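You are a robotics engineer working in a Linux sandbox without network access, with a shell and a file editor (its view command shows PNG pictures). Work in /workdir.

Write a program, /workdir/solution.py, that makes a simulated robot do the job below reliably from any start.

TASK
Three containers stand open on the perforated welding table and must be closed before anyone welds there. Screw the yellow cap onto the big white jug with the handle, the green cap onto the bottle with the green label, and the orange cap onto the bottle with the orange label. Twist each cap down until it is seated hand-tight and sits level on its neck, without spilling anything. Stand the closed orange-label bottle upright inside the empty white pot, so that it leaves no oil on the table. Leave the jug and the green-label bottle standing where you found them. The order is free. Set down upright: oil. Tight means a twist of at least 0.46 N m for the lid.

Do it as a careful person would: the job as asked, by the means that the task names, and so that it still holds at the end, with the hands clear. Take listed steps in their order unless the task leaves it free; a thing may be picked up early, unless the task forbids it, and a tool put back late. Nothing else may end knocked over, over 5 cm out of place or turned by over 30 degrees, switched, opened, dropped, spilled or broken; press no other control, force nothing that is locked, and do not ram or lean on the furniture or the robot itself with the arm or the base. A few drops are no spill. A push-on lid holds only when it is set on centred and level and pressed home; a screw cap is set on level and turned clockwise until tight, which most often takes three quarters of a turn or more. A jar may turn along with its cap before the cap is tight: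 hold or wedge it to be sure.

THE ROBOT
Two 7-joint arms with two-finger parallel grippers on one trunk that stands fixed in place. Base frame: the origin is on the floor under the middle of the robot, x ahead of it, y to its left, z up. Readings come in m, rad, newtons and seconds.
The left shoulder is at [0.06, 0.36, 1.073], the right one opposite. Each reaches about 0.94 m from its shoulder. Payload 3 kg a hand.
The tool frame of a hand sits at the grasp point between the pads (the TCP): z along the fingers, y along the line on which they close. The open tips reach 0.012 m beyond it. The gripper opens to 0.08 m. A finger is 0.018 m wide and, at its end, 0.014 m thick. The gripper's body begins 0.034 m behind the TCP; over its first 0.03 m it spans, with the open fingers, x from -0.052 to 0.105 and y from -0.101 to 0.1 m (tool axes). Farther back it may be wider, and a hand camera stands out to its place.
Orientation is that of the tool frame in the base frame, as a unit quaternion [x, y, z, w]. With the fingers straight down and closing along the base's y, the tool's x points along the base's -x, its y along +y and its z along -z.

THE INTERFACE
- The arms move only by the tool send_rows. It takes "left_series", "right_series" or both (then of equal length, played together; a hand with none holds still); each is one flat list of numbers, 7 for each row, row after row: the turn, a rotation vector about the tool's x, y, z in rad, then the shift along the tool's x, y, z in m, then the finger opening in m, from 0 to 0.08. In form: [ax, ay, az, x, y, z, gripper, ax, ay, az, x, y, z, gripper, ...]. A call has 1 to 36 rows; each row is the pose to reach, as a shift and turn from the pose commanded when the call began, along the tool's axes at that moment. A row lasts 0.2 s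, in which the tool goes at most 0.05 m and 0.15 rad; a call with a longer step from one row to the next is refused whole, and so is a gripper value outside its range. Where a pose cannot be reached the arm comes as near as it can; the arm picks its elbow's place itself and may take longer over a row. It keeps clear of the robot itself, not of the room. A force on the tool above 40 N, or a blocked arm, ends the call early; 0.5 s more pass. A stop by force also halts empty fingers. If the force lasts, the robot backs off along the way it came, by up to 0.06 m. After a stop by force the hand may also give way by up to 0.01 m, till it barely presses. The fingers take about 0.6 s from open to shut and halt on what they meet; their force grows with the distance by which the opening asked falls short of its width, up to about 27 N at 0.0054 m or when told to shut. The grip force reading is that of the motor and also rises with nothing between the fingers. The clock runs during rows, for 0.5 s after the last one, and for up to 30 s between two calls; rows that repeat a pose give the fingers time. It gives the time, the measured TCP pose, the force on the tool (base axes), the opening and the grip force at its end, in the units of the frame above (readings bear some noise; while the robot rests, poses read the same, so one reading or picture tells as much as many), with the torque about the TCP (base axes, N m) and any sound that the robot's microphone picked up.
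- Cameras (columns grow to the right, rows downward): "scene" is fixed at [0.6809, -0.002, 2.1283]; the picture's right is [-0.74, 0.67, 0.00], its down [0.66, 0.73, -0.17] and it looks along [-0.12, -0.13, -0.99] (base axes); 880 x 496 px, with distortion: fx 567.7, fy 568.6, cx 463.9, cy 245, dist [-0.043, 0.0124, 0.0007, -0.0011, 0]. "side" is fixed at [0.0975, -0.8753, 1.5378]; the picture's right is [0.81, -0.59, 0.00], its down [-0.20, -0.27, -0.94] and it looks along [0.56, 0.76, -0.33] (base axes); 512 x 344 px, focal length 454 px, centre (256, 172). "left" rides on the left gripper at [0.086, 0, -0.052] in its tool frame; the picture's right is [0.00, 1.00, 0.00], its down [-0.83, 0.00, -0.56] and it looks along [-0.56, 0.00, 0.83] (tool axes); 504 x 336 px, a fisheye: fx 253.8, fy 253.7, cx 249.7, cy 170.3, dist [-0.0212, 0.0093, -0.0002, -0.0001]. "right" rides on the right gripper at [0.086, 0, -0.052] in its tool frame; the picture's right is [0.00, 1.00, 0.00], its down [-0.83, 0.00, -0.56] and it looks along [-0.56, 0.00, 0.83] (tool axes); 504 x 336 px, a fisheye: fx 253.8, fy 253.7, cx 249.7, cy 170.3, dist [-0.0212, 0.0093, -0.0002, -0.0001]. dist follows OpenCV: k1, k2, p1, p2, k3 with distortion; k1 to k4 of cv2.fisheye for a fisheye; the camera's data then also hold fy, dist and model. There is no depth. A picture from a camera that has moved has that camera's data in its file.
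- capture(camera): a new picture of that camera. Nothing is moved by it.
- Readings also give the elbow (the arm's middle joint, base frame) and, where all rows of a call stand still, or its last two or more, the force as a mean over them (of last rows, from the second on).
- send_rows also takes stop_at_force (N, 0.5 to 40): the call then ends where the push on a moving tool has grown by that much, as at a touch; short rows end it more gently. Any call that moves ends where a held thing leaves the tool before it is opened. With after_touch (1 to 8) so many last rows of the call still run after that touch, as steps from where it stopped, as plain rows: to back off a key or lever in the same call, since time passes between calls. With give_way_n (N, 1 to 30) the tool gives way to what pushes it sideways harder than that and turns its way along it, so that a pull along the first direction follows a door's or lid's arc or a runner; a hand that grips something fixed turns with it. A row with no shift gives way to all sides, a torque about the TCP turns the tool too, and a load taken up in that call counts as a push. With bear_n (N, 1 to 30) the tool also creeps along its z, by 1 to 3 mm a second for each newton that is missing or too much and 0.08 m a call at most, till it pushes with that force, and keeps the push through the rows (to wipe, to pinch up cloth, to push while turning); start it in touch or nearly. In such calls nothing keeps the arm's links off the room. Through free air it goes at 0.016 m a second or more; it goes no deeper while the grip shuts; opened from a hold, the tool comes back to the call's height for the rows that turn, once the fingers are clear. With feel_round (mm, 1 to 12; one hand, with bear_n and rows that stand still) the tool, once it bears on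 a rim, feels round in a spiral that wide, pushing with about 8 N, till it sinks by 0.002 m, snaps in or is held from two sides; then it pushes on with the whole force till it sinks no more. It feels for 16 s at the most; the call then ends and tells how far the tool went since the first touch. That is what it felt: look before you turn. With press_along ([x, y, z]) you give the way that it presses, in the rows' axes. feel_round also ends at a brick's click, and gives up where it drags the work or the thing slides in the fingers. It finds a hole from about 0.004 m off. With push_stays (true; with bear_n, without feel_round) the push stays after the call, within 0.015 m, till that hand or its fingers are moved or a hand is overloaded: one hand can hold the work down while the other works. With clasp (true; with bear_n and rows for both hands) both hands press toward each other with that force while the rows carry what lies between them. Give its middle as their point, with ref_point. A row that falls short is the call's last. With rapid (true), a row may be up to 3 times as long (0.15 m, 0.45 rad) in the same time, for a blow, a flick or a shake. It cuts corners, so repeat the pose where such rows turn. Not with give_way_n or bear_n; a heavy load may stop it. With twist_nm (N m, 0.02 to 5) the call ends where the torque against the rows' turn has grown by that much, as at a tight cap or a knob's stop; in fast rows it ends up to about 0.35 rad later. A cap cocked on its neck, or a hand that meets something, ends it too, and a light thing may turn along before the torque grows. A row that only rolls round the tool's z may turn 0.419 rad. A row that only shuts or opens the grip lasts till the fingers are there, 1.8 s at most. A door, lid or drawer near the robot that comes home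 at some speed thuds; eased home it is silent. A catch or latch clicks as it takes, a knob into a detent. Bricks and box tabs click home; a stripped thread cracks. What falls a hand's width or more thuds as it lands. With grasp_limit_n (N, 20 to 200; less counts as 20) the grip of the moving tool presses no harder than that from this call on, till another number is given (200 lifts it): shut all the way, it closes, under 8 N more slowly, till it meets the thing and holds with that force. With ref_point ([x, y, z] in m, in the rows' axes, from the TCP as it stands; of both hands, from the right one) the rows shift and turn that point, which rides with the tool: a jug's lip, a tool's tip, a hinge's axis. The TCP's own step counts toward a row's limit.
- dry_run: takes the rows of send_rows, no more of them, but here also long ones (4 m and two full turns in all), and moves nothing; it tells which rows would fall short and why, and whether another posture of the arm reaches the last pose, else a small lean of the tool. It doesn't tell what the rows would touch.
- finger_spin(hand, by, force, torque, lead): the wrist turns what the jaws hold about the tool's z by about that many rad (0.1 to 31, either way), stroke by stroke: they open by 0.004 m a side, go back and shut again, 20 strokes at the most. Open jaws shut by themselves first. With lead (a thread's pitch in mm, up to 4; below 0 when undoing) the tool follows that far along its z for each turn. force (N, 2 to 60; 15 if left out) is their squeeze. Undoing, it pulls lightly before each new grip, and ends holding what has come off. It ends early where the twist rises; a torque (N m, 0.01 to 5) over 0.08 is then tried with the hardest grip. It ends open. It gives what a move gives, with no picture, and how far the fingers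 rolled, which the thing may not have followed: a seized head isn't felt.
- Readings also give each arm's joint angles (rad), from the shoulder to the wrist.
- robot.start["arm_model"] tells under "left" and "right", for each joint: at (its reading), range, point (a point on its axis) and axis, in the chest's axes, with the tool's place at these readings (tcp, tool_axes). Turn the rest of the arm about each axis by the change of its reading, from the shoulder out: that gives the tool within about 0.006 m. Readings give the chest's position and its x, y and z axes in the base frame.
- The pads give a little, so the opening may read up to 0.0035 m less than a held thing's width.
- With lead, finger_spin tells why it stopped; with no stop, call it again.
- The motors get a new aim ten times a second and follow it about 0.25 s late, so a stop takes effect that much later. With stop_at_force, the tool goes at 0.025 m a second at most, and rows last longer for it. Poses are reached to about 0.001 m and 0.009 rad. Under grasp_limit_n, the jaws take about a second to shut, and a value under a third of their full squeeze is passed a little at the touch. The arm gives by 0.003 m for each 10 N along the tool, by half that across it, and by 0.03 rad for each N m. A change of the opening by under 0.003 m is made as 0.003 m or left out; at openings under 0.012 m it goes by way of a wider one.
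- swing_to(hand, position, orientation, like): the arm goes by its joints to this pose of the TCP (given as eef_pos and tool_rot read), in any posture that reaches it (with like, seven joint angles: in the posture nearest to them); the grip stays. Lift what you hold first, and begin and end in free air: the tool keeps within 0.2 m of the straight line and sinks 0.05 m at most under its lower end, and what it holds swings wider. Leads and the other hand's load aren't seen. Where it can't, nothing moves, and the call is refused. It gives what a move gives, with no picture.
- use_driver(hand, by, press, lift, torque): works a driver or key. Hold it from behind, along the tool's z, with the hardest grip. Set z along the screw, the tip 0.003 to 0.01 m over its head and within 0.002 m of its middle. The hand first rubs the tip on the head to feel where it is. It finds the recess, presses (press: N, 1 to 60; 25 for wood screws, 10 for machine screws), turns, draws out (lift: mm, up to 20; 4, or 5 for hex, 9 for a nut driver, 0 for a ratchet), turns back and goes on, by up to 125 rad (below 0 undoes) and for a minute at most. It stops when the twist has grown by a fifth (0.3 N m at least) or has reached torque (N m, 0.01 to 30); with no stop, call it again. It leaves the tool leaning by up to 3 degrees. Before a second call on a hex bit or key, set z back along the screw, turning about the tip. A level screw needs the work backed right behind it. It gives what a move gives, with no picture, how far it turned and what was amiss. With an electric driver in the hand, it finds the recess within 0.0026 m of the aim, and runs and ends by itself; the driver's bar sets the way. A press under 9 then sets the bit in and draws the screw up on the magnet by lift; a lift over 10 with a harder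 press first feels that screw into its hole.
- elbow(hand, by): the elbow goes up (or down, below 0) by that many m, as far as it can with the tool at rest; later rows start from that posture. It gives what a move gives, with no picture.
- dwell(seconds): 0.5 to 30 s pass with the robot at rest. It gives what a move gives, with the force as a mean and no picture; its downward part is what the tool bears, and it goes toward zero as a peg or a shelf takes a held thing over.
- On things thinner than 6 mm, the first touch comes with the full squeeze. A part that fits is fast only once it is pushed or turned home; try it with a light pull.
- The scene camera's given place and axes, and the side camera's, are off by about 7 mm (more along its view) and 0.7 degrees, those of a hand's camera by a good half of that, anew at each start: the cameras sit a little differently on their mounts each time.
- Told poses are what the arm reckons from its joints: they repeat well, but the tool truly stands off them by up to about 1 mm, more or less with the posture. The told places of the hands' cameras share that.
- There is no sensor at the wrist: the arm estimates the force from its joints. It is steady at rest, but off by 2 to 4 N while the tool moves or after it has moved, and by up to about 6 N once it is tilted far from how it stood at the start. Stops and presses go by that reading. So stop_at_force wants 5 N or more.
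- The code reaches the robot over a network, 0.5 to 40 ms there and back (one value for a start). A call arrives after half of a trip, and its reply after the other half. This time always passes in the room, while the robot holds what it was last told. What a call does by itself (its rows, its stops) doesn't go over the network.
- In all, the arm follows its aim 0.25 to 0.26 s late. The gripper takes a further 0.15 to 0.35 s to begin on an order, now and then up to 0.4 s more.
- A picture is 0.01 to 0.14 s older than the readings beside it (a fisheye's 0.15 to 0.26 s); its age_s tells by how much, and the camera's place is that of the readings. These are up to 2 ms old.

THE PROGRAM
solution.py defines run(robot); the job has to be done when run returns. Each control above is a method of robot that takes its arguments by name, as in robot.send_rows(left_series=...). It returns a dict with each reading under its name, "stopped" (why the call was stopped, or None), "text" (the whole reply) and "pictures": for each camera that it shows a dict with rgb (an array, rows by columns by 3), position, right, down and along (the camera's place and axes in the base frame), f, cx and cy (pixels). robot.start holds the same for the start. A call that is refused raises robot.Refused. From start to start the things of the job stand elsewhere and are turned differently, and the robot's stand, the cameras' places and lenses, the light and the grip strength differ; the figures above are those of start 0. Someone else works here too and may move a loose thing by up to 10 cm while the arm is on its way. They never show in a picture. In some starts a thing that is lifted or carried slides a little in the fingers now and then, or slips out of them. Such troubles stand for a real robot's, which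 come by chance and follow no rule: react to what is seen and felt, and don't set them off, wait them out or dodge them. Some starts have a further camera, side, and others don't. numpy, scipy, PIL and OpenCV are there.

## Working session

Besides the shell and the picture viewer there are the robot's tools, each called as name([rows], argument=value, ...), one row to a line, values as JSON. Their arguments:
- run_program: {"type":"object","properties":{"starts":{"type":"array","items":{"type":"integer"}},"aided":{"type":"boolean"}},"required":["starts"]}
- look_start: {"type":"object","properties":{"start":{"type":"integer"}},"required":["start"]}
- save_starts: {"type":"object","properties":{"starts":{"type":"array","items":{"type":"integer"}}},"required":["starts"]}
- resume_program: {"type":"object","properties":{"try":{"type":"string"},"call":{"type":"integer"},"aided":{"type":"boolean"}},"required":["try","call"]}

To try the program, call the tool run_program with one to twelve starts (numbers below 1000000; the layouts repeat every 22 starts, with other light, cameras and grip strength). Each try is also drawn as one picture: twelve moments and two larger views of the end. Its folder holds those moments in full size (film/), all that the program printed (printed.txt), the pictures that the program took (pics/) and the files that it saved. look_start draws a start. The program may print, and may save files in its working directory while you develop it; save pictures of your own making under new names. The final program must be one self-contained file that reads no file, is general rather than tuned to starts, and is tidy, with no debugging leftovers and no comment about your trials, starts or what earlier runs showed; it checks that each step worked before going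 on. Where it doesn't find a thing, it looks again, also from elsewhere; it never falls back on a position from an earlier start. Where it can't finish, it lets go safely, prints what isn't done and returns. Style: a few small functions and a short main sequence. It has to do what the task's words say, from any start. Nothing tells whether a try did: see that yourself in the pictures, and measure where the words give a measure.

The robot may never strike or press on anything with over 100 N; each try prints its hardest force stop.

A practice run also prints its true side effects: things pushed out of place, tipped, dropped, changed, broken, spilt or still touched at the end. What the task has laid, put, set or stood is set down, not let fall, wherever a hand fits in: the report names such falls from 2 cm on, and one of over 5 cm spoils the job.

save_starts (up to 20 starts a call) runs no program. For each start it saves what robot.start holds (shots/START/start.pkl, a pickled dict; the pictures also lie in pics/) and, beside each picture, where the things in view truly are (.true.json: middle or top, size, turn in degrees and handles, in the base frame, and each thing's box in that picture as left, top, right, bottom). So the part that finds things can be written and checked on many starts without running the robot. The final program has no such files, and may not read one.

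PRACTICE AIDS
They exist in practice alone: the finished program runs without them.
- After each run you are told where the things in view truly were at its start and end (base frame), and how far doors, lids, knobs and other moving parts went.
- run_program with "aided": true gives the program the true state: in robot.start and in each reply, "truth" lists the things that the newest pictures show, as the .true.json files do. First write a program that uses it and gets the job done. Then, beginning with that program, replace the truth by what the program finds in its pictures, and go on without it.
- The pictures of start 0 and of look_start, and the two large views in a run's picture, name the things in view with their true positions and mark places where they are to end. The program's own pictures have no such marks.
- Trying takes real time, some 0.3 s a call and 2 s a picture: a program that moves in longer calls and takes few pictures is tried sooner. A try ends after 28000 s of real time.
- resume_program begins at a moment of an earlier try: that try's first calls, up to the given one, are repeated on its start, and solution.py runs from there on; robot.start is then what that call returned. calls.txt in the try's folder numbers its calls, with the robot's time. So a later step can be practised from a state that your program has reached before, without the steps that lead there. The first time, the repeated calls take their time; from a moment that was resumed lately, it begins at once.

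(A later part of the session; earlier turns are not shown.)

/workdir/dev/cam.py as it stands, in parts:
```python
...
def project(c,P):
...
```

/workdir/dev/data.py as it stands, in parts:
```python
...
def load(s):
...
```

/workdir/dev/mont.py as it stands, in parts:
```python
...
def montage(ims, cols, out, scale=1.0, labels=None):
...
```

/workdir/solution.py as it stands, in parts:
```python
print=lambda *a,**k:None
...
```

```bash
cd /workdir; ls; ls dev runs | head -80; cat dev/cam.py dev/kin2.py dev/data.py dev/lib0.py dev/mont.py
```

```text
dev
pics
runs
shots
solution.py
start0
dev:
cam.py
data.py
e1.py
e2.py
e3.py
e4.py
e5.py
e6.py
e7.py
e8.py
fix.py
kin.py
kin2.py
lib0.py
m1.png
m2.png
mont.py
t1.py
t2.py
tab.py
v1.py

runs:
003_start0
004_start0
005_start0
006_start0
007_start0
008_start0
009_start1
010_start0
010_start1
011_start10
011_start11
011_start2
011_start3
011_start4
011_start5
011_start6
011_start7
011_start8
011_start9
012_start12
012_start13
012_start14
012_start15
012_start16
012_start17
012_start18
012_start19
012_start20
012_start21
import json, cv2, numpy as np
def load(png):
    c=json.load(open(png[:-4]+'.json')); c['rgb']=cv2.imread(png)[:,:,::-1].copy()
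    for k in ('position','right','down','along'): c[k]=np.array(c[k],float)
    return c
def project(c,P):
    d=np.asarray(P,float)-c['position']; x,y,z=d@c['right'],d@c['down'],d@c['along']
    k=c.get('dist',[0]*5)
    if c.get('model')=='fisheye':
        r=np.hypot(x,y)+1e-12; th=np.arctan2(r,z); t2=th*th
        s=th*(1+t2*(k[0]+t2*(k[1]+t2*(k[2]+t2*k[3]))))/r; u,v=x*s,y*s
    else:
        x,y=x/z,y/z; r2=x*x+y*y; g=1+r2*(k[0]+r2*(k[1]+r2*k[4]))
        u=x*g+2*k[2]*x*y+k[3]*(r2+2*x*x); v=y*g+k[2]*(r2+2*y*y)+2*k[3]*x*y
    return np.stack([u*c['f']+c['cx'],v*c.get('fy',c['f'])+c['cy']],-1)
def plane(c,o,eu,ev,ur,vr,res,grid=0.01):
    u=np.arange(ur[0],ur[1],res); v=np.arange(vr[1],vr[0],-res)
    P=np.array(o)+u[None,:,None]*np.array(eu)+v[:,None,None]*np.array(ev)
    uv=project(c,P).astype(np.float32)
    im=cv2.remap(np.ascontiguousarray(c['rgb'][:,:,::-1]),uv[...,0],uv[...,1],cv2.INTER_CUBIC)
    if grid:
        ov=im.copy()
        for a in np.arange(np.ceil(ur[0]/grid),ur[1]/grid):
            x=int(round((a*grid-ur[0])/res)); cv2.line(ov,(x,0),(x,im.shape[0]),(0,0,255),1)
        for a in np.arange(np.ceil(vr[0]/grid),vr[1]/grid):
            y=int(round((vr[1]-a*grid)/res)); cv2.line(ov,(0,y),(im.shape[1],y),(0,0,255),1)
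        im=cv2.addWeighted(im,0.75,ov,0.25,0)
        for a in np.arange(np.ceil(ur[0]/grid),ur[1]/grid):
            if a%2==0: cv2.putText(im,str(int(a*grid*1000)),(int((a*grid-ur[0])/res)-8,im.shape[0]-4),0,0.35,(0,255,255),1)
        for a in np.arange(np.ceil(vr[0]/grid),vr[1]/grid):
            if a%2==0: cv2.putText(im,str(int(a*grid*1000)),(0,int((vr[1]-a*grid)/res)+3),0,0.35,(0,255,255),1)
    return im
import numpy as np
from scipy.spatial.transform import Rotation as Rot
class Chain:
    def __init__(s, m, chest):
        s.at=np.array(m['at']); s.pt=np.array(m['point'])+chest; s.ax=np.array(m['axis']); s.ax/=np.linalg.norm(s.ax,axis=1)[:,None]
        s.lo,s.hi=np.array(m['range']).T; s.tcp=np.array(m['tcp'])+chest; s.R=Rot.from_matrix(np.array(m['tool_axes']).T).as_matrix()
    def fk(s,q):
        n=len(q); R=np.tile(np.eye(3),(n,1,1)); t=np.zeros((n,3)); P=[];A=[]
        for i in range(7):
            P.append(R@s.pt[i]+t); A.append(R@s.ax[i])
            R=R@Rot.from_rotvec((q[:,i,None]-s.at[i])*s.ax[i]).as_matrix(); t=P[-1]-R@s.pt[i]
        return R@s.tcp+t,R@s.R,np.stack(P,1),np.stack(A,1)
    def ik(s,p,R,q,it=40,margin=0.1):
        q=np.array(q,float)
        for _ in range(it):
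            pc,Rc,P,A=s.fk(q)
            e=np.concatenate([p-pc,0.3*Rot.from_matrix(R@Rc.transpose(0,2,1)).as_rotvec()],1)
            J=np.concatenate([np.cross(A,pc[:,None]-P),0.3*A],2)
            d=(J@np.linalg.solve(J.transpose(0,2,1)@J+2e-4*np.eye(6),e[...,None]))[...,0]
            q=np.clip(q+d/np.maximum(1,np.abs(d).max(1)/0.4)[:,None],s.lo+margin,s.hi-margin)
        return q,np.linalg.norm(e,axis=1)
import pickle,glob,numpy as np
def load(s):
    f=[f for f in glob.glob(f'/workdir/runs/01[0-2]_start{s}/log.pkl')][0]
    D=pickle.load(open(f,'rb')); T={}
    lids=set()
    for tr in [D['start']['truth']]+[l['truth'] for l in D['log']]:
        for t in tr or []:
            if t['name']=='lid': lids.add(tuple(t['centre']))
            elif t['name']=='grease remover jug': T['jug']=np.array(t['centre'][:2]); T['jugyaw']=np.radians(t['yaw'])
            elif t['name'].startswith('coolant'): T['green bottle']=np.array(t['centre'][:2])
            elif t['name'].startswith('gear'): T['orange bottle']=np.array(t['centre'][:2])
            elif t['name']=='drip pot': T['pot']=np.array(t.get('centre',t.get('top'))[:2])
    lids=sorted(lids,key=lambda c:c[1])
    y=[l for l in lids if l[2]>0.95]
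    if y: g=np.array(y[0][:2])+[0.01,0.24]
    else: g=np.array(lids[-1][:2])
    T['green cap']=g; T['orange cap']=g-[0,0.12]; T['yellow cap']=g-[0.01,0.24]
    D['T']=T; D['nl']=len(lids)
    return D
import numpy as np, json, pickle
from scipy.spatial.transform import Rotation as Rot

class Arms:
    def __init__(s, robot):
        s.robot=robot; s.last=dict(robot.start)
        if 'left_eef_pos' not in s.last: s.last.update(robot.dwell(seconds=0.5))
        s.cmd={}; s.grip={}
        for h in ('left','right'):
            s.cmd[h]=s.pose(h); s.grip[h]=min(0.08,max(0,s.last[h+'_gripper_width']))
    def pose(s,h):
        return np.array(s.last[h+'_eef_pos'],float), Rot.from_quat(s.last[h+'_tool_rot']).as_matrix()
    def note(s,r):
        s.last.update({k:v for k,v in r.items() if k!='pictures'}); return r
    def go(s,h,p=None,R=None,grip=None,v=0.04,w=0.13,hold=0,**kw):
        p0,R0=s.cmd[h]
        p=p0 if p is None else np.array(p,float); R=R0 if R is None else R
        if grip is not None: s.grip[h]=grip
        rv=Rot.from_matrix(R0.T@R).as_rotvec(); d=R0.T@(p-p0)
        n=max(1,int(np.ceil(max(np.linalg.norm(d)/v,np.linalg.norm(rv)/w))))
        if n+hold>36:
            s.go(h,(p0+p)/2,R0@Rot.from_rotvec(rv/2).as_matrix(),v=v,w=w,**kw)
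            return s.go(h,p,R,v=v,w=w,hold=hold,**kw)
        rows=[]
        for i in range(1,n+1+hold):
            t=min(1,i/n); rows+=list(rv*t)+list(d*t)+[s.grip[h]]
        r=s.note(s.robot.send_rows(**{h+'_series':[float(x) for x in rows]},**kw))
        pm,Rm=s.pose(h)
        err=np.linalg.norm(pm-p); er=Rot.from_matrix(R.T@Rm).magnitude()
        s.cmd[h]=(p,R) if (not r['stopped'] and err<0.004) else (pm,Rm)
        print(f'go {h} {np.round(p,4)} err {np.round((pm-p)*1000,1)} {er:.4f} stop={(r["stopped"] or "")[:70]} F={r[h+"_contact_force"]} T={r[h+"_wrist_torque"]} w={r[h+"_gripper_width"]}')
        return r
    def swing(s,h,p,R,like=None):
        kw={} if like is None else {'like':[float(x) for x in like]}
        r=s.note(s.robot.swing_to(hand=h,position=[float(x) for x in p],orientation=[float(x) for x in Rot.from_matrix(R).as_quat()],**kw))
        s.cmd[h]=(np.array(p,float),R)
        print('swing',h,np.round(p,3),r['stopped'],r[h+'_eef_pos'],r[h+'_joint angles'])
        return r
    def cap(s,c):
        r=s.robot.capture(camera=c); s.note(r); return r['pictures'][c]

def down(yaw=0.0,pitch=0.0):
    "fingers down; camera on the side facing -heading; pitch>0 tilts the fingers toward the heading"
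    return Rot.from_euler('z',yaw).as_matrix()@Rot.from_euler('y',-pitch).as_matrix()@np.diag([-1.,1,-1])
def truth(r): return {t['name']:t for t in r.get('truth',[])}
import sys, cv2, numpy as np
def montage(ims, cols, out, scale=1.0, labels=None):
    ims=[cv2.resize(i,None,fx=scale,fy=scale,interpolation=cv2.INTER_AREA if scale<1 else cv2.INTER_CUBIC) for i in ims]
    h=max(i.shape[0] for i in ims); w=max(i.shape[1] for i in ims)
    rows=(len(ims)+cols-1)//cols
    M=np.zeros((rows*h,cols*w,3),np.uint8)
    for k,i in enumerate(ims):
        r,c=divmod(k,cols); M[r*h:r*h+i.shape[0],c*w:c*w+i.shape[1]]=i
        if labels: cv2.putText(M,str(labels[k]),(c*w+4,r*h+16),0,0.55,(0,255,255),2)
    cv2.imwrite(out,M)
if __name__=='__main__':
    out,cols,scale=sys.argv[1],int(sys.argv[2]),float(sys.argv[3])
    fs=sys.argv[4:]
    montage([cv2.imread(f) for f in fs],cols,out,scale,[f.replace('/pics','').replace('.png','')[-24:] for f in fs])
```

View /workdir/start0/pics/000_scene.png

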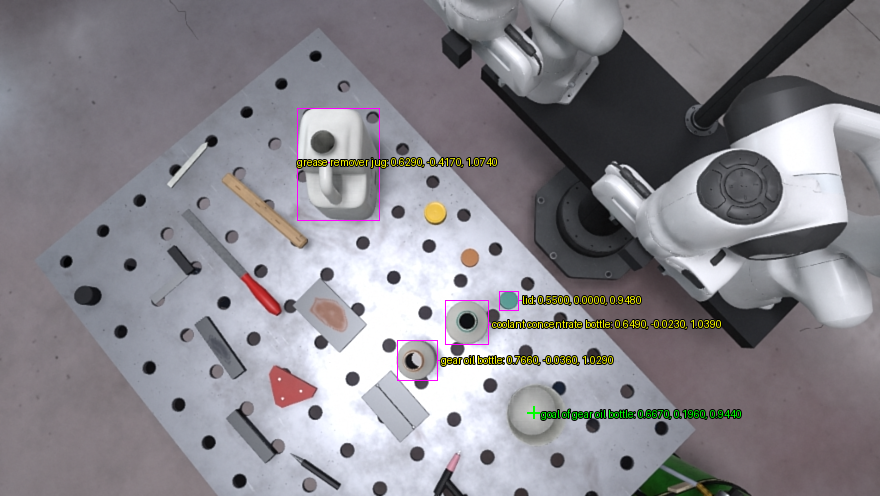

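```bash
cd /workdir/dev; cat > v2.py <<'E'
import data,sys,cv2,numpy as np
from mont import montage
s=int(sys.argv[1]); D=data.load(s)
ims=[];lab=[]
for i,l in enumerate(D['log']):
    if l['cam']=='scene': continue
    ims.append(l['pic']['rgb'][:,:,::-1].copy()); lab.append(f"{i} {l['tag']} {l['cam']}")
print(len(ims)); montage(ims,4,'m1.png',0.85,lab)
E
python3 v2.py 5; python3 - <<'E'
import sys; sys.path.insert(0,'/workdir/dev')
import data,numpy as np
for s in range(22):
    T=data.load(s)['T']
    f=lambda k:'(%.3f,%6.3f)'%tuple(T[k])
    print('%2d'%s,'G',f('green bottle'),'O',f('orange bottle'),'pot',f('pot'),'jug',f('jug'),'%4.0f'%np.degrees(T['jugyaw']),'gcap',f('green cap'))
E
```

```text
18
 0 G (0.649,-0.023) O (0.766,-0.036) pot (0.667, 0.196) jug (0.629,-0.417)   46 gcap (0.550, 0.000)
 1 G (0.584, 0.218) O (0.732,-0.076) pot (0.730, 0.286) jug (0.681,-0.285)   16 gcap (0.650, 0.100)
 2 G (0.648,-0.050) O (0.715,-0.214) pot (0.622, 0.135) jug (0.604,-0.509) -176 gcap (0.550,-0.050)
 3 G (0.715, 0.039) O (0.608,-0.081) pot (0.495, 0.138) jug (0.551,-0.526) -159 gcap (0.500, 0.000)
 4 G (0.693, 0.038) O (0.654,-0.135) pot (0.536, 0.189) jug (0.552,-0.434)  -33 gcap (0.500, 0.050)
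 5 G (0.592,-0.013) O (0.715, 0.010) pot (0.554, 0.264) jug (0.575,-0.492) -125 gcap (0.500, 0.000)
 6 G (0.759, 0.069) O (0.727,-0.092) pot (0.592, 0.219) jug (0.622,-0.535)   44 gcap (0.600, 0.000)
 7 G (0.440, 0.082) O (0.619,-0.162) pot (0.454, 0.230) jug (0.482,-0.512)  -99 gcap (0.450, 0.000)
 8 G (0.733, 0.168) O (0.662,-0.169) pot (0.584, 0.372) jug (0.689,-0.389)   92 gcap (0.550, 0.100)
 9 G (0.753, 0.046) O (0.818,-0.092) pot (0.686, 0.352) jug (0.709,-0.525)  -14 gcap (0.600, 0.000)
10 G (0.647, 0.233) O (0.811, 0.012) pot (0.811, 0.217) jug (0.740,-0.508)  105 gcap (0.650, 0.050)
11 G (0.498, 0.280) O (0.683, 0.061) pot (0.657, 0.336) jug (0.608,-0.332)   32 gcap (0.550, 0.100)
12 G (0.796, 0.139) O (0.730,-0.094) pot (0.603, 0.263) jug (0.656,-0.465)  -62 gcap (0.650, 0.050)
13 G (0.714, 0.276) O (0.607, 0.064) pot (0.520, 0.442) jug (0.497,-0.372) -118 gcap (0.500, 0.100)
14 G (0.618, 0.085) O (0.560,-0.062) pot (0.607, 0.365) jug (0.539,-0.535)   12 gcap (0.450, 0.000)
15 G (0.643,-0.028) O (0.776,-0.019) pot (0.496, 0.152) jug (0.637,-0.579)  -32 gcap (0.550,-0.050)
16 G (0.385, 0.166) O (0.677,-0.095) pot (0.562, 0.184) jug (0.576,-0.253)    8 gcap (0.450, 0.000)
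17 G (0.646, 0.143) O (0.651,-0.113) pot (0.536, 0.322) jug (0.628,-0.455)   92 gcap (0.500, 0.050)
18 G (0.687, 0.082) O (0.671,-0.080) pot (0.564, 0.384) jug (0.675,-0.408)   76 gcap (0.550, 0.100)
19 G (0.615, 0.022) O (0.682,-0.114) pot (0.508, 0.304) jug (0.590,-0.461)  109 gcap (0.500,-0.050)
20 G (0.430, 0.195) O (0.619,-0.008) pot (0.490, 0.381) jug (0.547,-0.377)  134 gcap (0.450, 0.100)
21 G (0.650, 0.039) O (0.685,-0.091) pot (0.745, 0.269) jug (0.595,-0.426)  157 gcap (0.550, 0.050)
```

View /workdir/dev/m1.png

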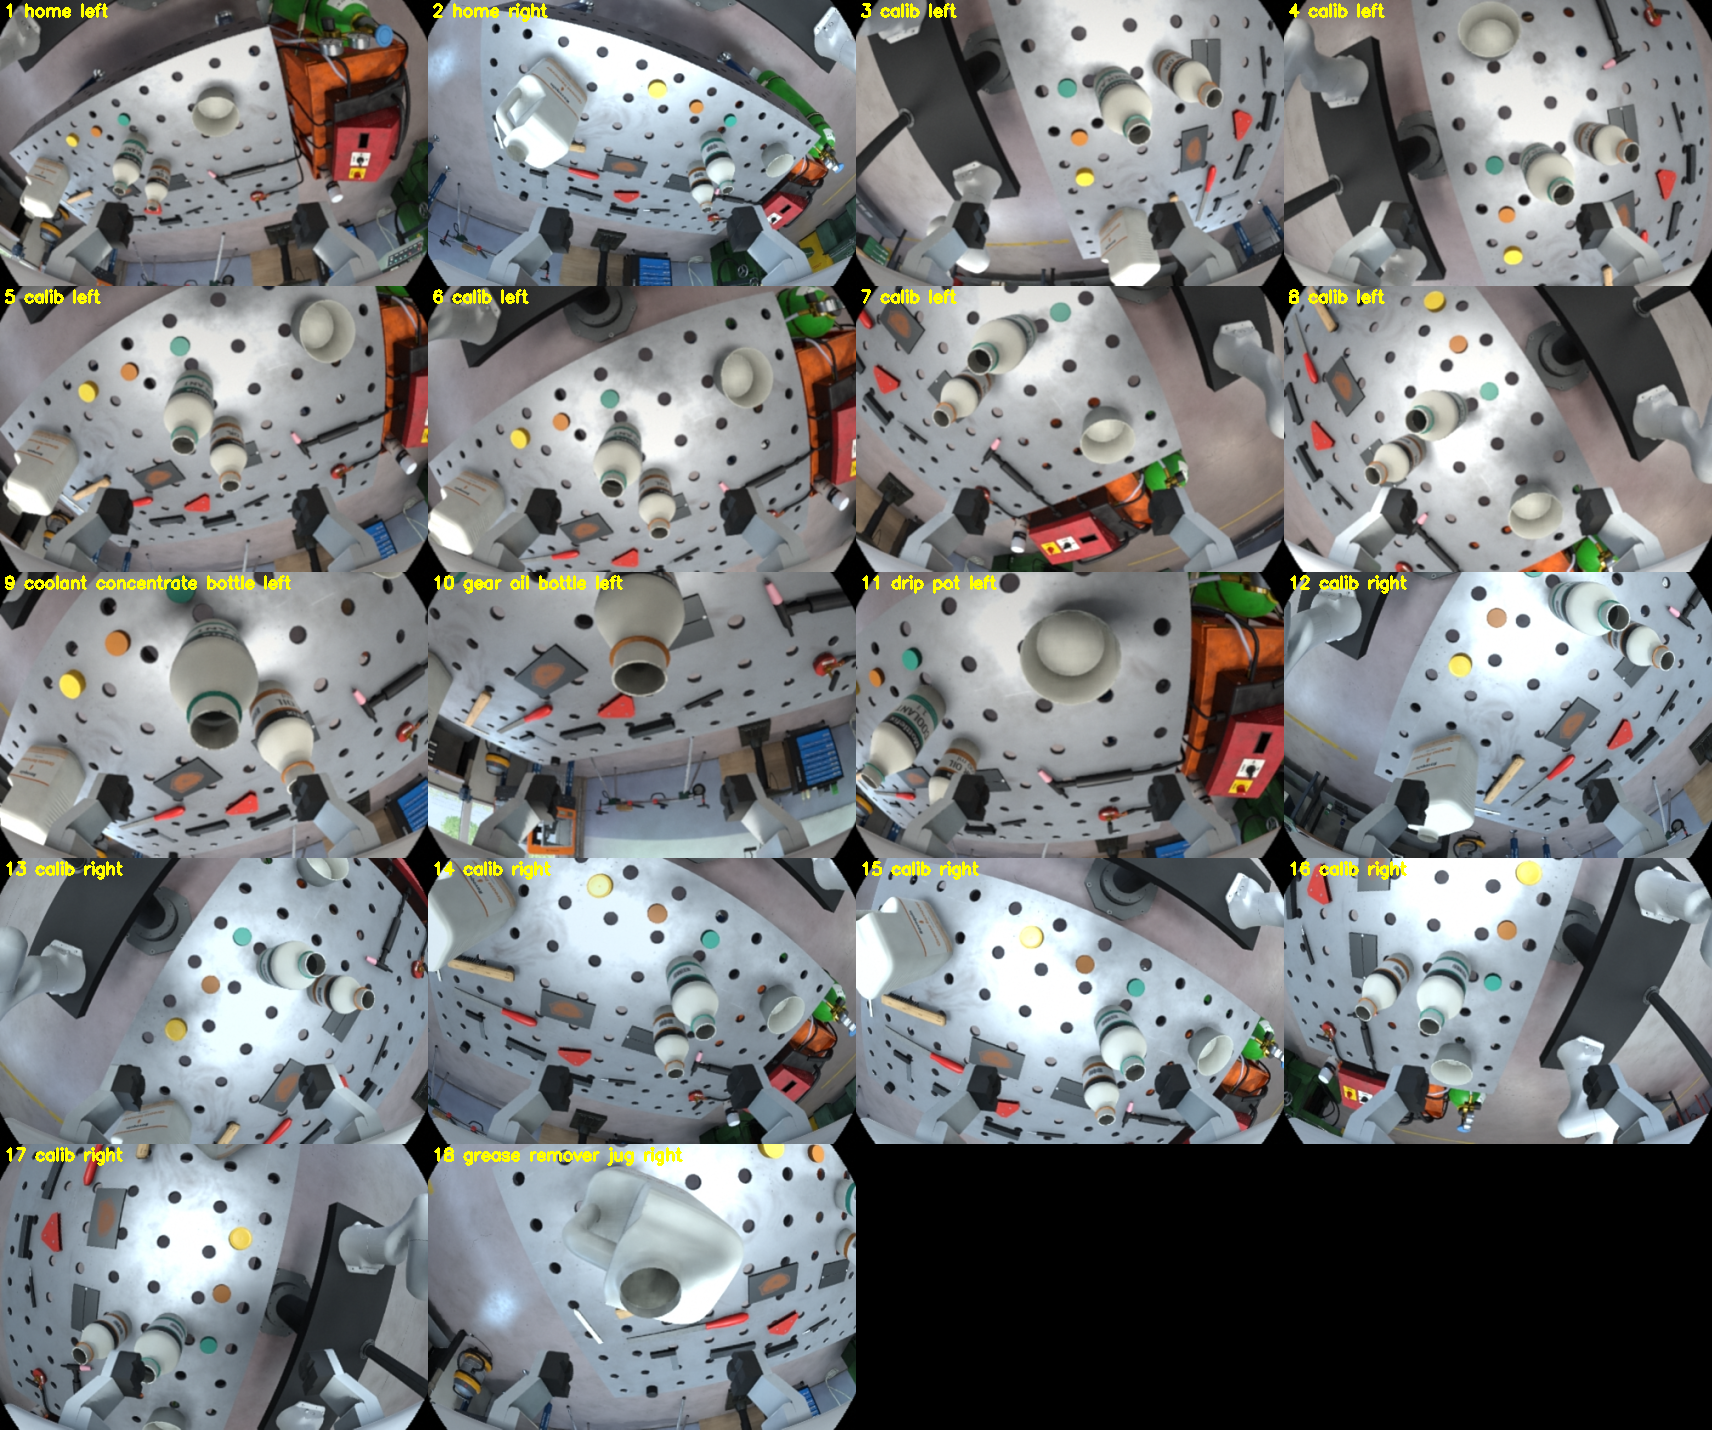

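```bash
cd /workdir/dev; cat e7.py | head -70; cat > v3.py <<'E'
import data,sys,cv2,numpy as np
from mont import montage
from cam import project
ims=[];lab=[]
for s in range(0,22,2):
    D=data.load(s);T=D['T']
    for l in D['log']:
        for tag,k,h in (('coolant','green bottle',.198),('gear','orange bottle',.178),('grease','jug',.262)):
            if l['tag'].startswith(tag):
                c=l['pic']; c={k_:(np.array(v) if k_ in('position','right','down','along') else v) for k_,v in c.items()}
                u,v=project(c,[*T[k],.94+h]).astype(int)
                ims.append(cv2.getRectSubPix(c['rgb'][:,:,::-1].copy(),(110,110),(float(u),float(v)))); lab.append(f"{s} {tag}")
montage(ims,9,'m1.png',1.8,lab)
print(D['log'][1]['pic'].keys(), D['log'][1]['read'].keys())
E
python3 v3.py
```

```text
def show(A,tag,names=('lid','coolant concentrate bottle'),cam='left'):
    r=A.robot.capture(camera=cam)
    L=[t for t in r.get('truth',[]) if t['name'] in names and t.get('centre',[0,0,0])[2]>1.0]
    print('   ',tag,[(t['name'][:4],t.get('centre'),t['yaw'],t.get('tilt')) for t in L], 'rel',(L[-1]['yaw']-L[0]['yaw'])%360 if len(L)==2 else None)
    return r
def run(robot):
    A=Arms(robot)
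    h='left'; B=np.array([0.584,0.218,0.94])
    A.go(h,[0.55,0.1,1.25],down(0)); r=robot.capture(camera=h)
    lids=sorted([t['centre'] for t in r['truth'] if t['name']=='lid'],key=lambda c:-c[1]); print(lids)
    c=np.array(lids[0])
    A.go(h,[c[0],c[1],1.25],down(-1.57+0.2),grip=0.055)
    A.go(h,[c[0],c[1],0.98],stop_at_force=8)
    A.go(h,[c[0],c[1],0.955],v=0.01,stop_at_force=8)
    A.go(h,grip=0)
    A.go(h,[c[0],c[1],1.25]); A.go(h,[0.45,0.4,1.35],down(0))
    R=down(np.radians(90),np.radians(80)); back=np.array([0,-0.006,0])
    A.swing('right',B+back+[0,0,0.36],R,like=[0.68,0.51,0.02,1.64,1.83,0.89,-2.19])
    A.go('right',B+back+[0,0,0.2],R)
    for z in (0.16,0.15,0.145,0.14,0.135,0.13,0.125,0.14):
        A.go('right',B+back+[0,0,z],R,grip=0.08,v=0.01,stop_at_force=8)
        r=A.go('right',grip=0,hold=3); print('TEST width',z,r['right_gripper_width'],r['right_contact_force'],r['right_eef_pos'],r['right_joint angles']); 
        if z in (0.15,0.13): show(A,'TEST',cam='right')
        if z==0.14 and A.__dict__.get('seen'): break
        if z==0.14: A.seen=True
        A.go('right',grip=0.08)
    show(A,'TEST held',cam='right')
    A.go(h,B+[0,0,0.26],down(0.5)); show(A,'TEST above')
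    A.go(h,B+[0,0,0.22],down(0.5))
    A.go(h,B+[0,0,0.2015],v=0.003); show(A,'TEST on'); robot.capture(camera='right'); robot.capture(camera='side')
    p,R=A.cmd[h]
    r=A.go(h,p-[0,0,0.002],R@Rot.from_rotvec([0,0,2.0]).as_matrix(),w=0.2,twist_nm=0.25);show(A,'TEST')
    A.go(h,grip=0.05); A.go(h,p,R,w=0.4); A.go(h,grip=0)
    r=A.go(h,p-[0,0,0.002],R@Rot.from_rotvec([0,0,2.6]).as_matrix(),w=0.1,twist_nm=0.25);show(A,'TEST')
    for tw in (0.3,0.4,0.5,0.6,0.7,0.8,0.9,1.0,1.2,1.5):
        A.go(h,grip=0.05); A.go(h,B+[0,0,0.2015],R,w=0.4); A.go(h,grip=0)
        p,R=A.cmd[h]
        r=A.go(h,p,R@Rot.from_rotvec([0,0,0.6]).as_matrix(),w=0.02,twist_nm=tw)
        print('TEST',tw,'turned',round(Rot.from_matrix(R.T@A.pose(h)[1]).as_rotvec()[2],3),(r['stopped'] or '')[:50],r['left_contact_force'],r['left_wrist_torque'],r['right_wrist_torque'],r['right_contact_force'], r['text'].split('chest axes')[1][170:])
        show(A,'TEST')
    robot.capture(camera='right')
dict_keys(['position', 'right', 'down', 'along', 'f', 'cx', 'cy', 'fy', 'dist', 'model', 'age_s', 'rgb']) dict_keys(['left_eef_pos', 'left_tool_rot', 'left_contact_force', 'left_wrist_torque', 'left_gripper_width', 'left_grasp_force', 'left_joint angles', 'left_elbow', "left joints allow a turn about the tool's z of"])
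```

View /workdir/dev/m1.png

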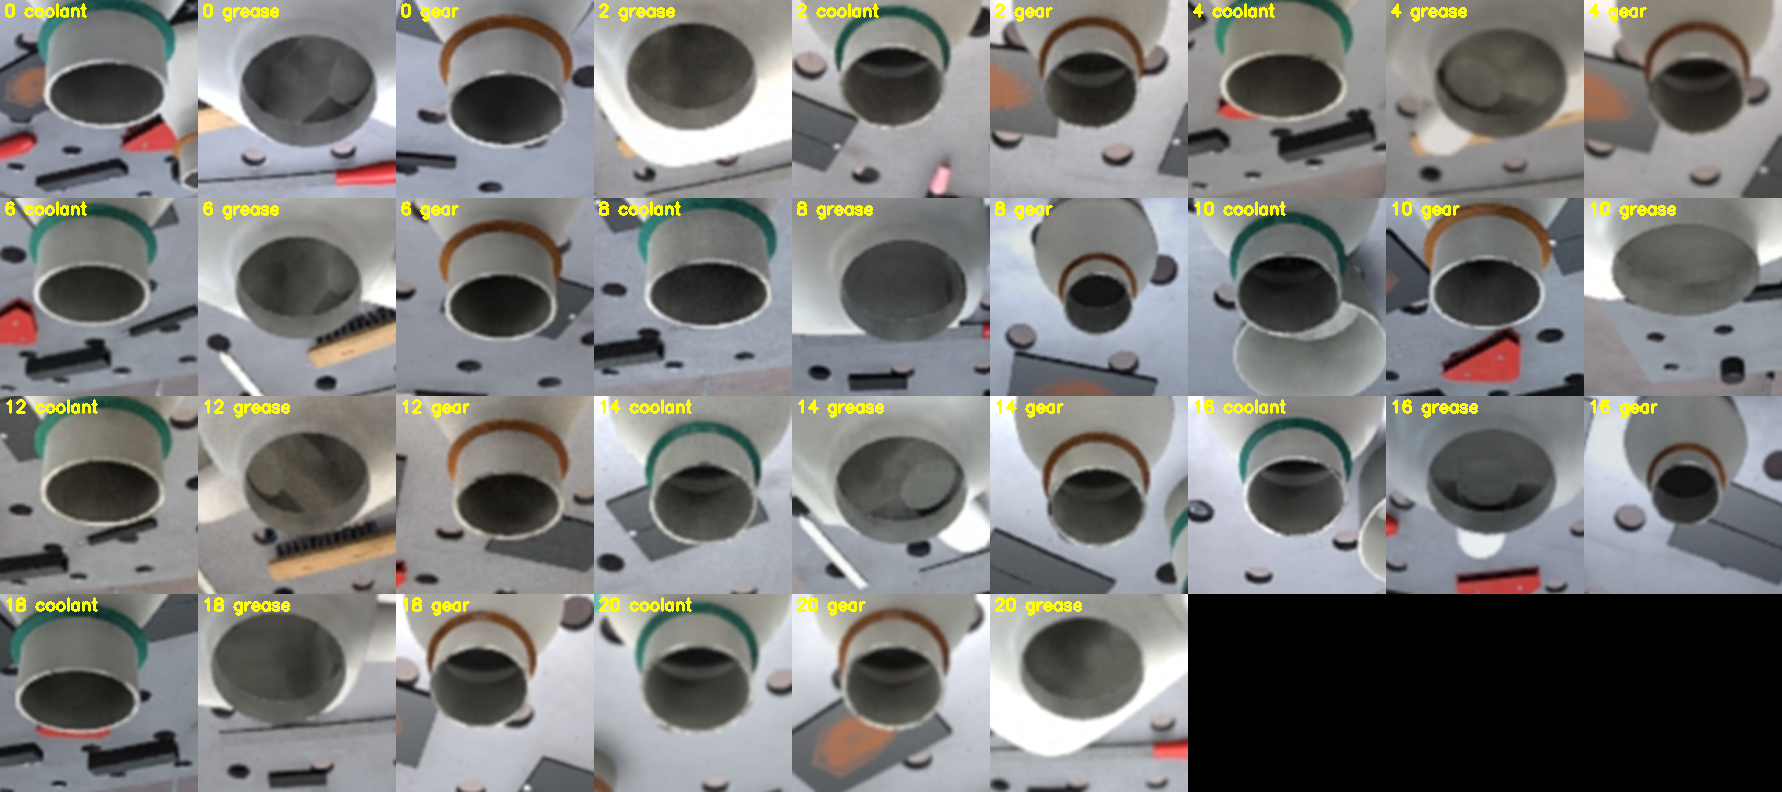

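```bash
cd /workdir/dev; cat > c1.py <<'E'
import data,sys,cv2,numpy as np,time
TABLE=0.94
class View:
    def __init__(s,pic):
        s.pic=pic; s.eye=np.array(pic['position'],float); s.axes=np.array([pic['right'],pic['down'],pic['along']],float).T
        rgb=pic['rgb'].astype(np.float32)
        lum=rgb.mean(2)
        ok=(lum>60)&(lum<235)&(np.ptp(rgb,axis=2)<0.3*lum)
        cast=np.median(rgb[ok]/lum[ok,None],axis=0)
        rgb=rgb/cast
        hue,sat,val=cv2.split(cv2.cvtColor(rgb.astype(np.float32),cv2.COLOR_RGB2HSV))
        strong=np.clip((sat-0.15)/0.15,0,1)*np.clip((val-20)/20,0,1)
        s.ch={'light':np.log(lum+15)}
        for n,(h,w) in {'green':(165,28),'orange':(26,13),'yellow':(52,17)}.items():
            s.ch[n]=strong*np.clip((w-np.abs(hue-h))/5,0,1)
    def pixels(s,P):
        x,y,z=np.moveaxis((P-s.eye)@s.axes,-1,0); c=s.pic; k=c['dist']
        if c['model']=='fisheye':
            r=np.hypot(x,y)+1e-9; th=np.arctan2(r,z); t2=th*th
            g=th*(1+t2*(k[0]+t2*(k[1]+t2*(k[2]+t2*k[3]))))/r; u,v=x*g,y*g
        else:
            x,y=x/z,y/z; r2=x*x+y*y; g=1+r2*(k[0]+r2*(k[1]+r2*k[4]))
            u=x*g+2*k[2]*x*y+k[3]*(r2+2*x*x); v=y*g+k[2]*(r2+2*y*y)+2*k[3]*x*y
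        return np.stack([u*c['f']+c['cx'],v*c['fy']+c['cy']],-1).astype(np.float32)
    def sample(s,name,P):
        return cv2.remap(s.ch[name],s.pixels(P),None,cv2.INTER_LINEAR,borderMode=cv2.BORDER_REPLICATE)
STEP=0.003
GX,GY=np.meshgrid(np.arange(0.28,1.0,STEP),np.arange(-0.75,0.62,STEP),indexing='ij')
def plane(v,name,h): return v.sample(name,np.dstack([GX,GY,np.full(GX.shape,TABLE+h)]))
def band(r0,r1):
    n=int(r1/STEP)+2; x,y=np.mgrid[-n:n+1,-n:n+1]; d=np.hypot(x,y)
    k=np.clip(d-r0/STEP+1,0,1)*np.clip(r1/STEP-d+1,0,1); return (k/k.sum()).astype(np.float32),np.arctan2(y,x)
def mean(im,r0,r1): return cv2.filter2D(im,-1,band(r0,r1)[0])
def ring(im,r,order,eps=0.03):
    g=cv2.Sobel(im,-1,0,1)/8+1j*cv2.Sobel(im,-1,1,0)/8
    g=(g/np.hypot(np.abs(g),eps))**order
    k,a=band(r,r)
    return cv2.filter2D(g.real.astype(np.float32),-1,k*np.cos(order*a))+cv2.filter2D(g.imag.astype(np.float32),-1,k*np.sin(order*a))
def score(v,name):
    if name.endswith('cap'):
        col=name.split()[0]; r,h=(0.024,0.022) if col=='yellow' else (0.019,0.016)
        im=plane(v,col,h*0.6); return mean(im,0,0.8*r)-1.5*mean(im,1.5*r,2*r)
    if name=='pot': return ring(plane(v,'light',0.07),0.056,2,0.015)
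    if name=='jug':
        im=plane(v,'light',0.26); return 0.5*ring(im,0.02,1)+0.5*np.clip(mean(im,0.024,0.04)-np.percentile(im,50),-0.5,0.2)*1
    col=name.split()[0]; H,r=(0.198,0.04) if col=='green' else (0.178,0.036)
    return 0.5*ring(plane(v,'light',H),0.014,1)+mean(plane(v,col,H-0.016),0.017,0.018)+mean(plane(v,col,0.035),r,r)
if __name__=='__main__':
  names=['green cap','orange cap','yellow cap','green bottle','orange bottle','jug','pot']
  for s in range(22):
    D=data.load(s); T=D['T']; t0=time.time()
    V=[View(l['pic']) for l in D['log'][:3]]; out=f'{s:2d}'
    for n in names:
        S=[score(v,n) for v in V]; tot=0
        for sc,tol in zip(S,(0.018,0.009,0.009)):
            tot=tot+cv2.dilate(sc,(band(0,tol)[0]>0).astype(np.uint8))
        tot=cv2.GaussianBlur(tot/3,(0,0),2)
        d=np.hypot(GX-T[n][0],GY-T[n][1]); i=np.argmax(tot*(d<0.03))
        out+=f' | {tot.flat[i]:.2f} {tot[d>0.05].max():.2f} {d.flat[i]*1000:2.0f}'
    print(out,f'{time.time()-t0:.1f}')
E
python3 c1.py
```

```text
 0 | 0.98 0.32  4 | 0.98 0.47  3 | 0.96 0.38  1 | 0.68 0.55  8 | 0.93 0.90  9 | 0.37 0.39 13 | 0.72 0.32  5 0.7
 1 | 0.96 0.34  4 | 0.95 0.70  1 | 0.91 0.27  6 | 0.65 0.49  4 | 0.95 0.97  5 | 0.37 0.31 12 | 0.55 0.33  7 0.6
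 2 | 0.99 0.32  5 | 0.98 0.61  5 | 0.95 0.37  6 | 0.59 0.65 11 | 0.95 0.98  4 | 0.31 0.33 21 | 0.73 0.32 11 0.6
 3 | 0.98 0.28  1 | 0.98 0.65  3 | 0.96 0.33  0 | 0.55 0.42  7 | 1.06 0.85  3 | 0.26 0.38  5 | 0.70 0.32  1 0.6
 4 | 0.98 0.35  8 | 0.99 0.63  6 | 0.98 0.37  7 | 0.62 0.47 10 | 1.02 1.25  6 | 0.33 0.36 14 | 0.69 0.35  9 0.5
 5 | 0.98 0.30  4 | 0.99 0.68  5 | 0.96 0.26  4 | 0.58 0.51  6 | 0.96 0.99  6 | 0.30 0.39  4 | 0.69 0.34  4 0.6
 6 | 0.96 0.37  6 | 0.96 0.63  6 | 0.96 0.39  7 | 0.56 0.52  9 | 0.87 0.96  4 | 0.34 0.36 13 | 0.70 0.32  3 0.5
 7 | 0.65 0.26  4 | 0.97 0.64  6 | 0.95 0.26  6 | 0.64 0.41  2 | 1.06 1.00  9 | 0.28 0.35  9 | 0.62 0.33  2 0.5
 8 | 0.98 0.35  4 | 0.99 0.61  2 | 0.97 0.18  3 | 0.61 0.53  7 | 1.09 1.01  1 | 0.38 0.36  9 | 0.75 0.31  5 0.6
 9 | 0.98 0.33  1 | 0.98 0.67  2 | 0.83 0.38  1 | 0.61 0.51  6 | 0.80 1.30  3 | 0.48 0.32  7 | 0.68 0.31  4 0.5
10 | 0.97 0.31  3 | 0.97 0.63  3 | 0.95 0.40  5 | 0.61 0.56  3 | 0.89 1.09  4 | 0.41 0.36 17 | 0.52 0.34  9 0.5
11 | 0.97 0.25  3 | 0.97 0.63  3 | 0.96 0.27  5 | 0.54 0.48  5 | 0.95 0.77  4 | 0.43 0.35 10 | 0.72 0.36  9 0.5
12 | 0.96 0.36  8 | 0.96 0.63  8 | 0.96 0.33  9 | 0.51 0.49  6 | 0.79 1.01  8 | 0.32 0.31 23 | 0.73 0.32  6 0.5
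13 | 0.96 0.38  2 | 0.96 0.66  2 | 0.97 0.22  3 | 0.54 0.45  7 | 1.01 0.98  5 | 0.32 0.33 13 | 0.71 0.30  7 0.5
14 | 0.98 0.35  8 | 0.97 0.62  7 | 0.95 0.36  6 | 0.67 0.50 10 | 1.03 1.31  8 | 0.34 0.37 14 | 0.78 0.34  3 0.5
15 | 0.98 0.32  7 | 0.97 0.69  4 | 0.89 0.41  5 | 0.56 0.49  4 | 0.80 0.99  2 | 0.31 0.37 15 | 0.73 0.37  6 0.5
16 | 0.99 0.23  3 | 0.99 0.44  6 | 0.97 0.34  6 | 0.63 0.53  4 | 0.99 0.95  3 | 0.39 0.35  3 | 0.74 0.42  2 0.5
17 | 0.98 0.34  2 | 0.98 0.66  2 | 0.97 0.33  4 | 0.62 0.61  4 | 0.97 1.24  1 | 0.34 0.39  5 | 0.72 0.34  4 0.5
18 | 0.96 0.34 12 | 0.97 0.65 12 | 0.97 0.20  9 | 0.56 0.48  9 | 1.05 0.92 12 | 0.34 0.39  8 | 0.70 0.43 26 0.5
19 | 0.89 0.32  5 | 0.90 0.53  5 | 0.91 0.40  8 | 0.67 0.50  8 | 0.61 0.98  3 | 0.27 0.36 20 | 0.60 0.35  5 0.5
20 | 0.84 0.19 13 | 0.99 0.66  9 | 0.98 0.22 10 | 0.56 0.52  4 | 1.07 1.06  9 | 0.33 0.39 13 | 0.60 0.33 13 0.5
21 | 0.89 0.32 10 | 0.92 0.64 10 | 0.91 0.34 12 | 0.60 0.50  3 | 1.04 1.31  9 | 0.34 0.34  9 | 0.51 0.48 12 0.5
```

```bash
cd /workdir/dev; cat > v4.py <<'E'
import data,sys,cv2,numpy as np
from c1 import *
from mont import montage
ims=[];lab=[]
for s in (3,7,14,19):
    D=data.load(s);T=D['T']
    for k,h in (('jug',.26),('orange bottle',.178),('green bottle',.198)):
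      for i in (0,1,2):
        v=View(D['log'][i]['pic']); v.ch['rgb']=v.pic['rgb'][:,:,::-1].copy()
        x,y=np.meshgrid(np.arange(-.1,.1,.001),np.arange(-.1,.1,.001),indexing='ij')
        im=v.sample('rgb',np.dstack([x+T[k][0],y+T[k][1],0*x+.94+h])); cv2.circle(im,(100,100),2,(0,0,255),-1)
        ims.append(im); lab.append(f'{s} {k} {i}')
montage(ims,9,'m1.png',1,lab)
E
python3 v4.py
```

```text
(no output)
```

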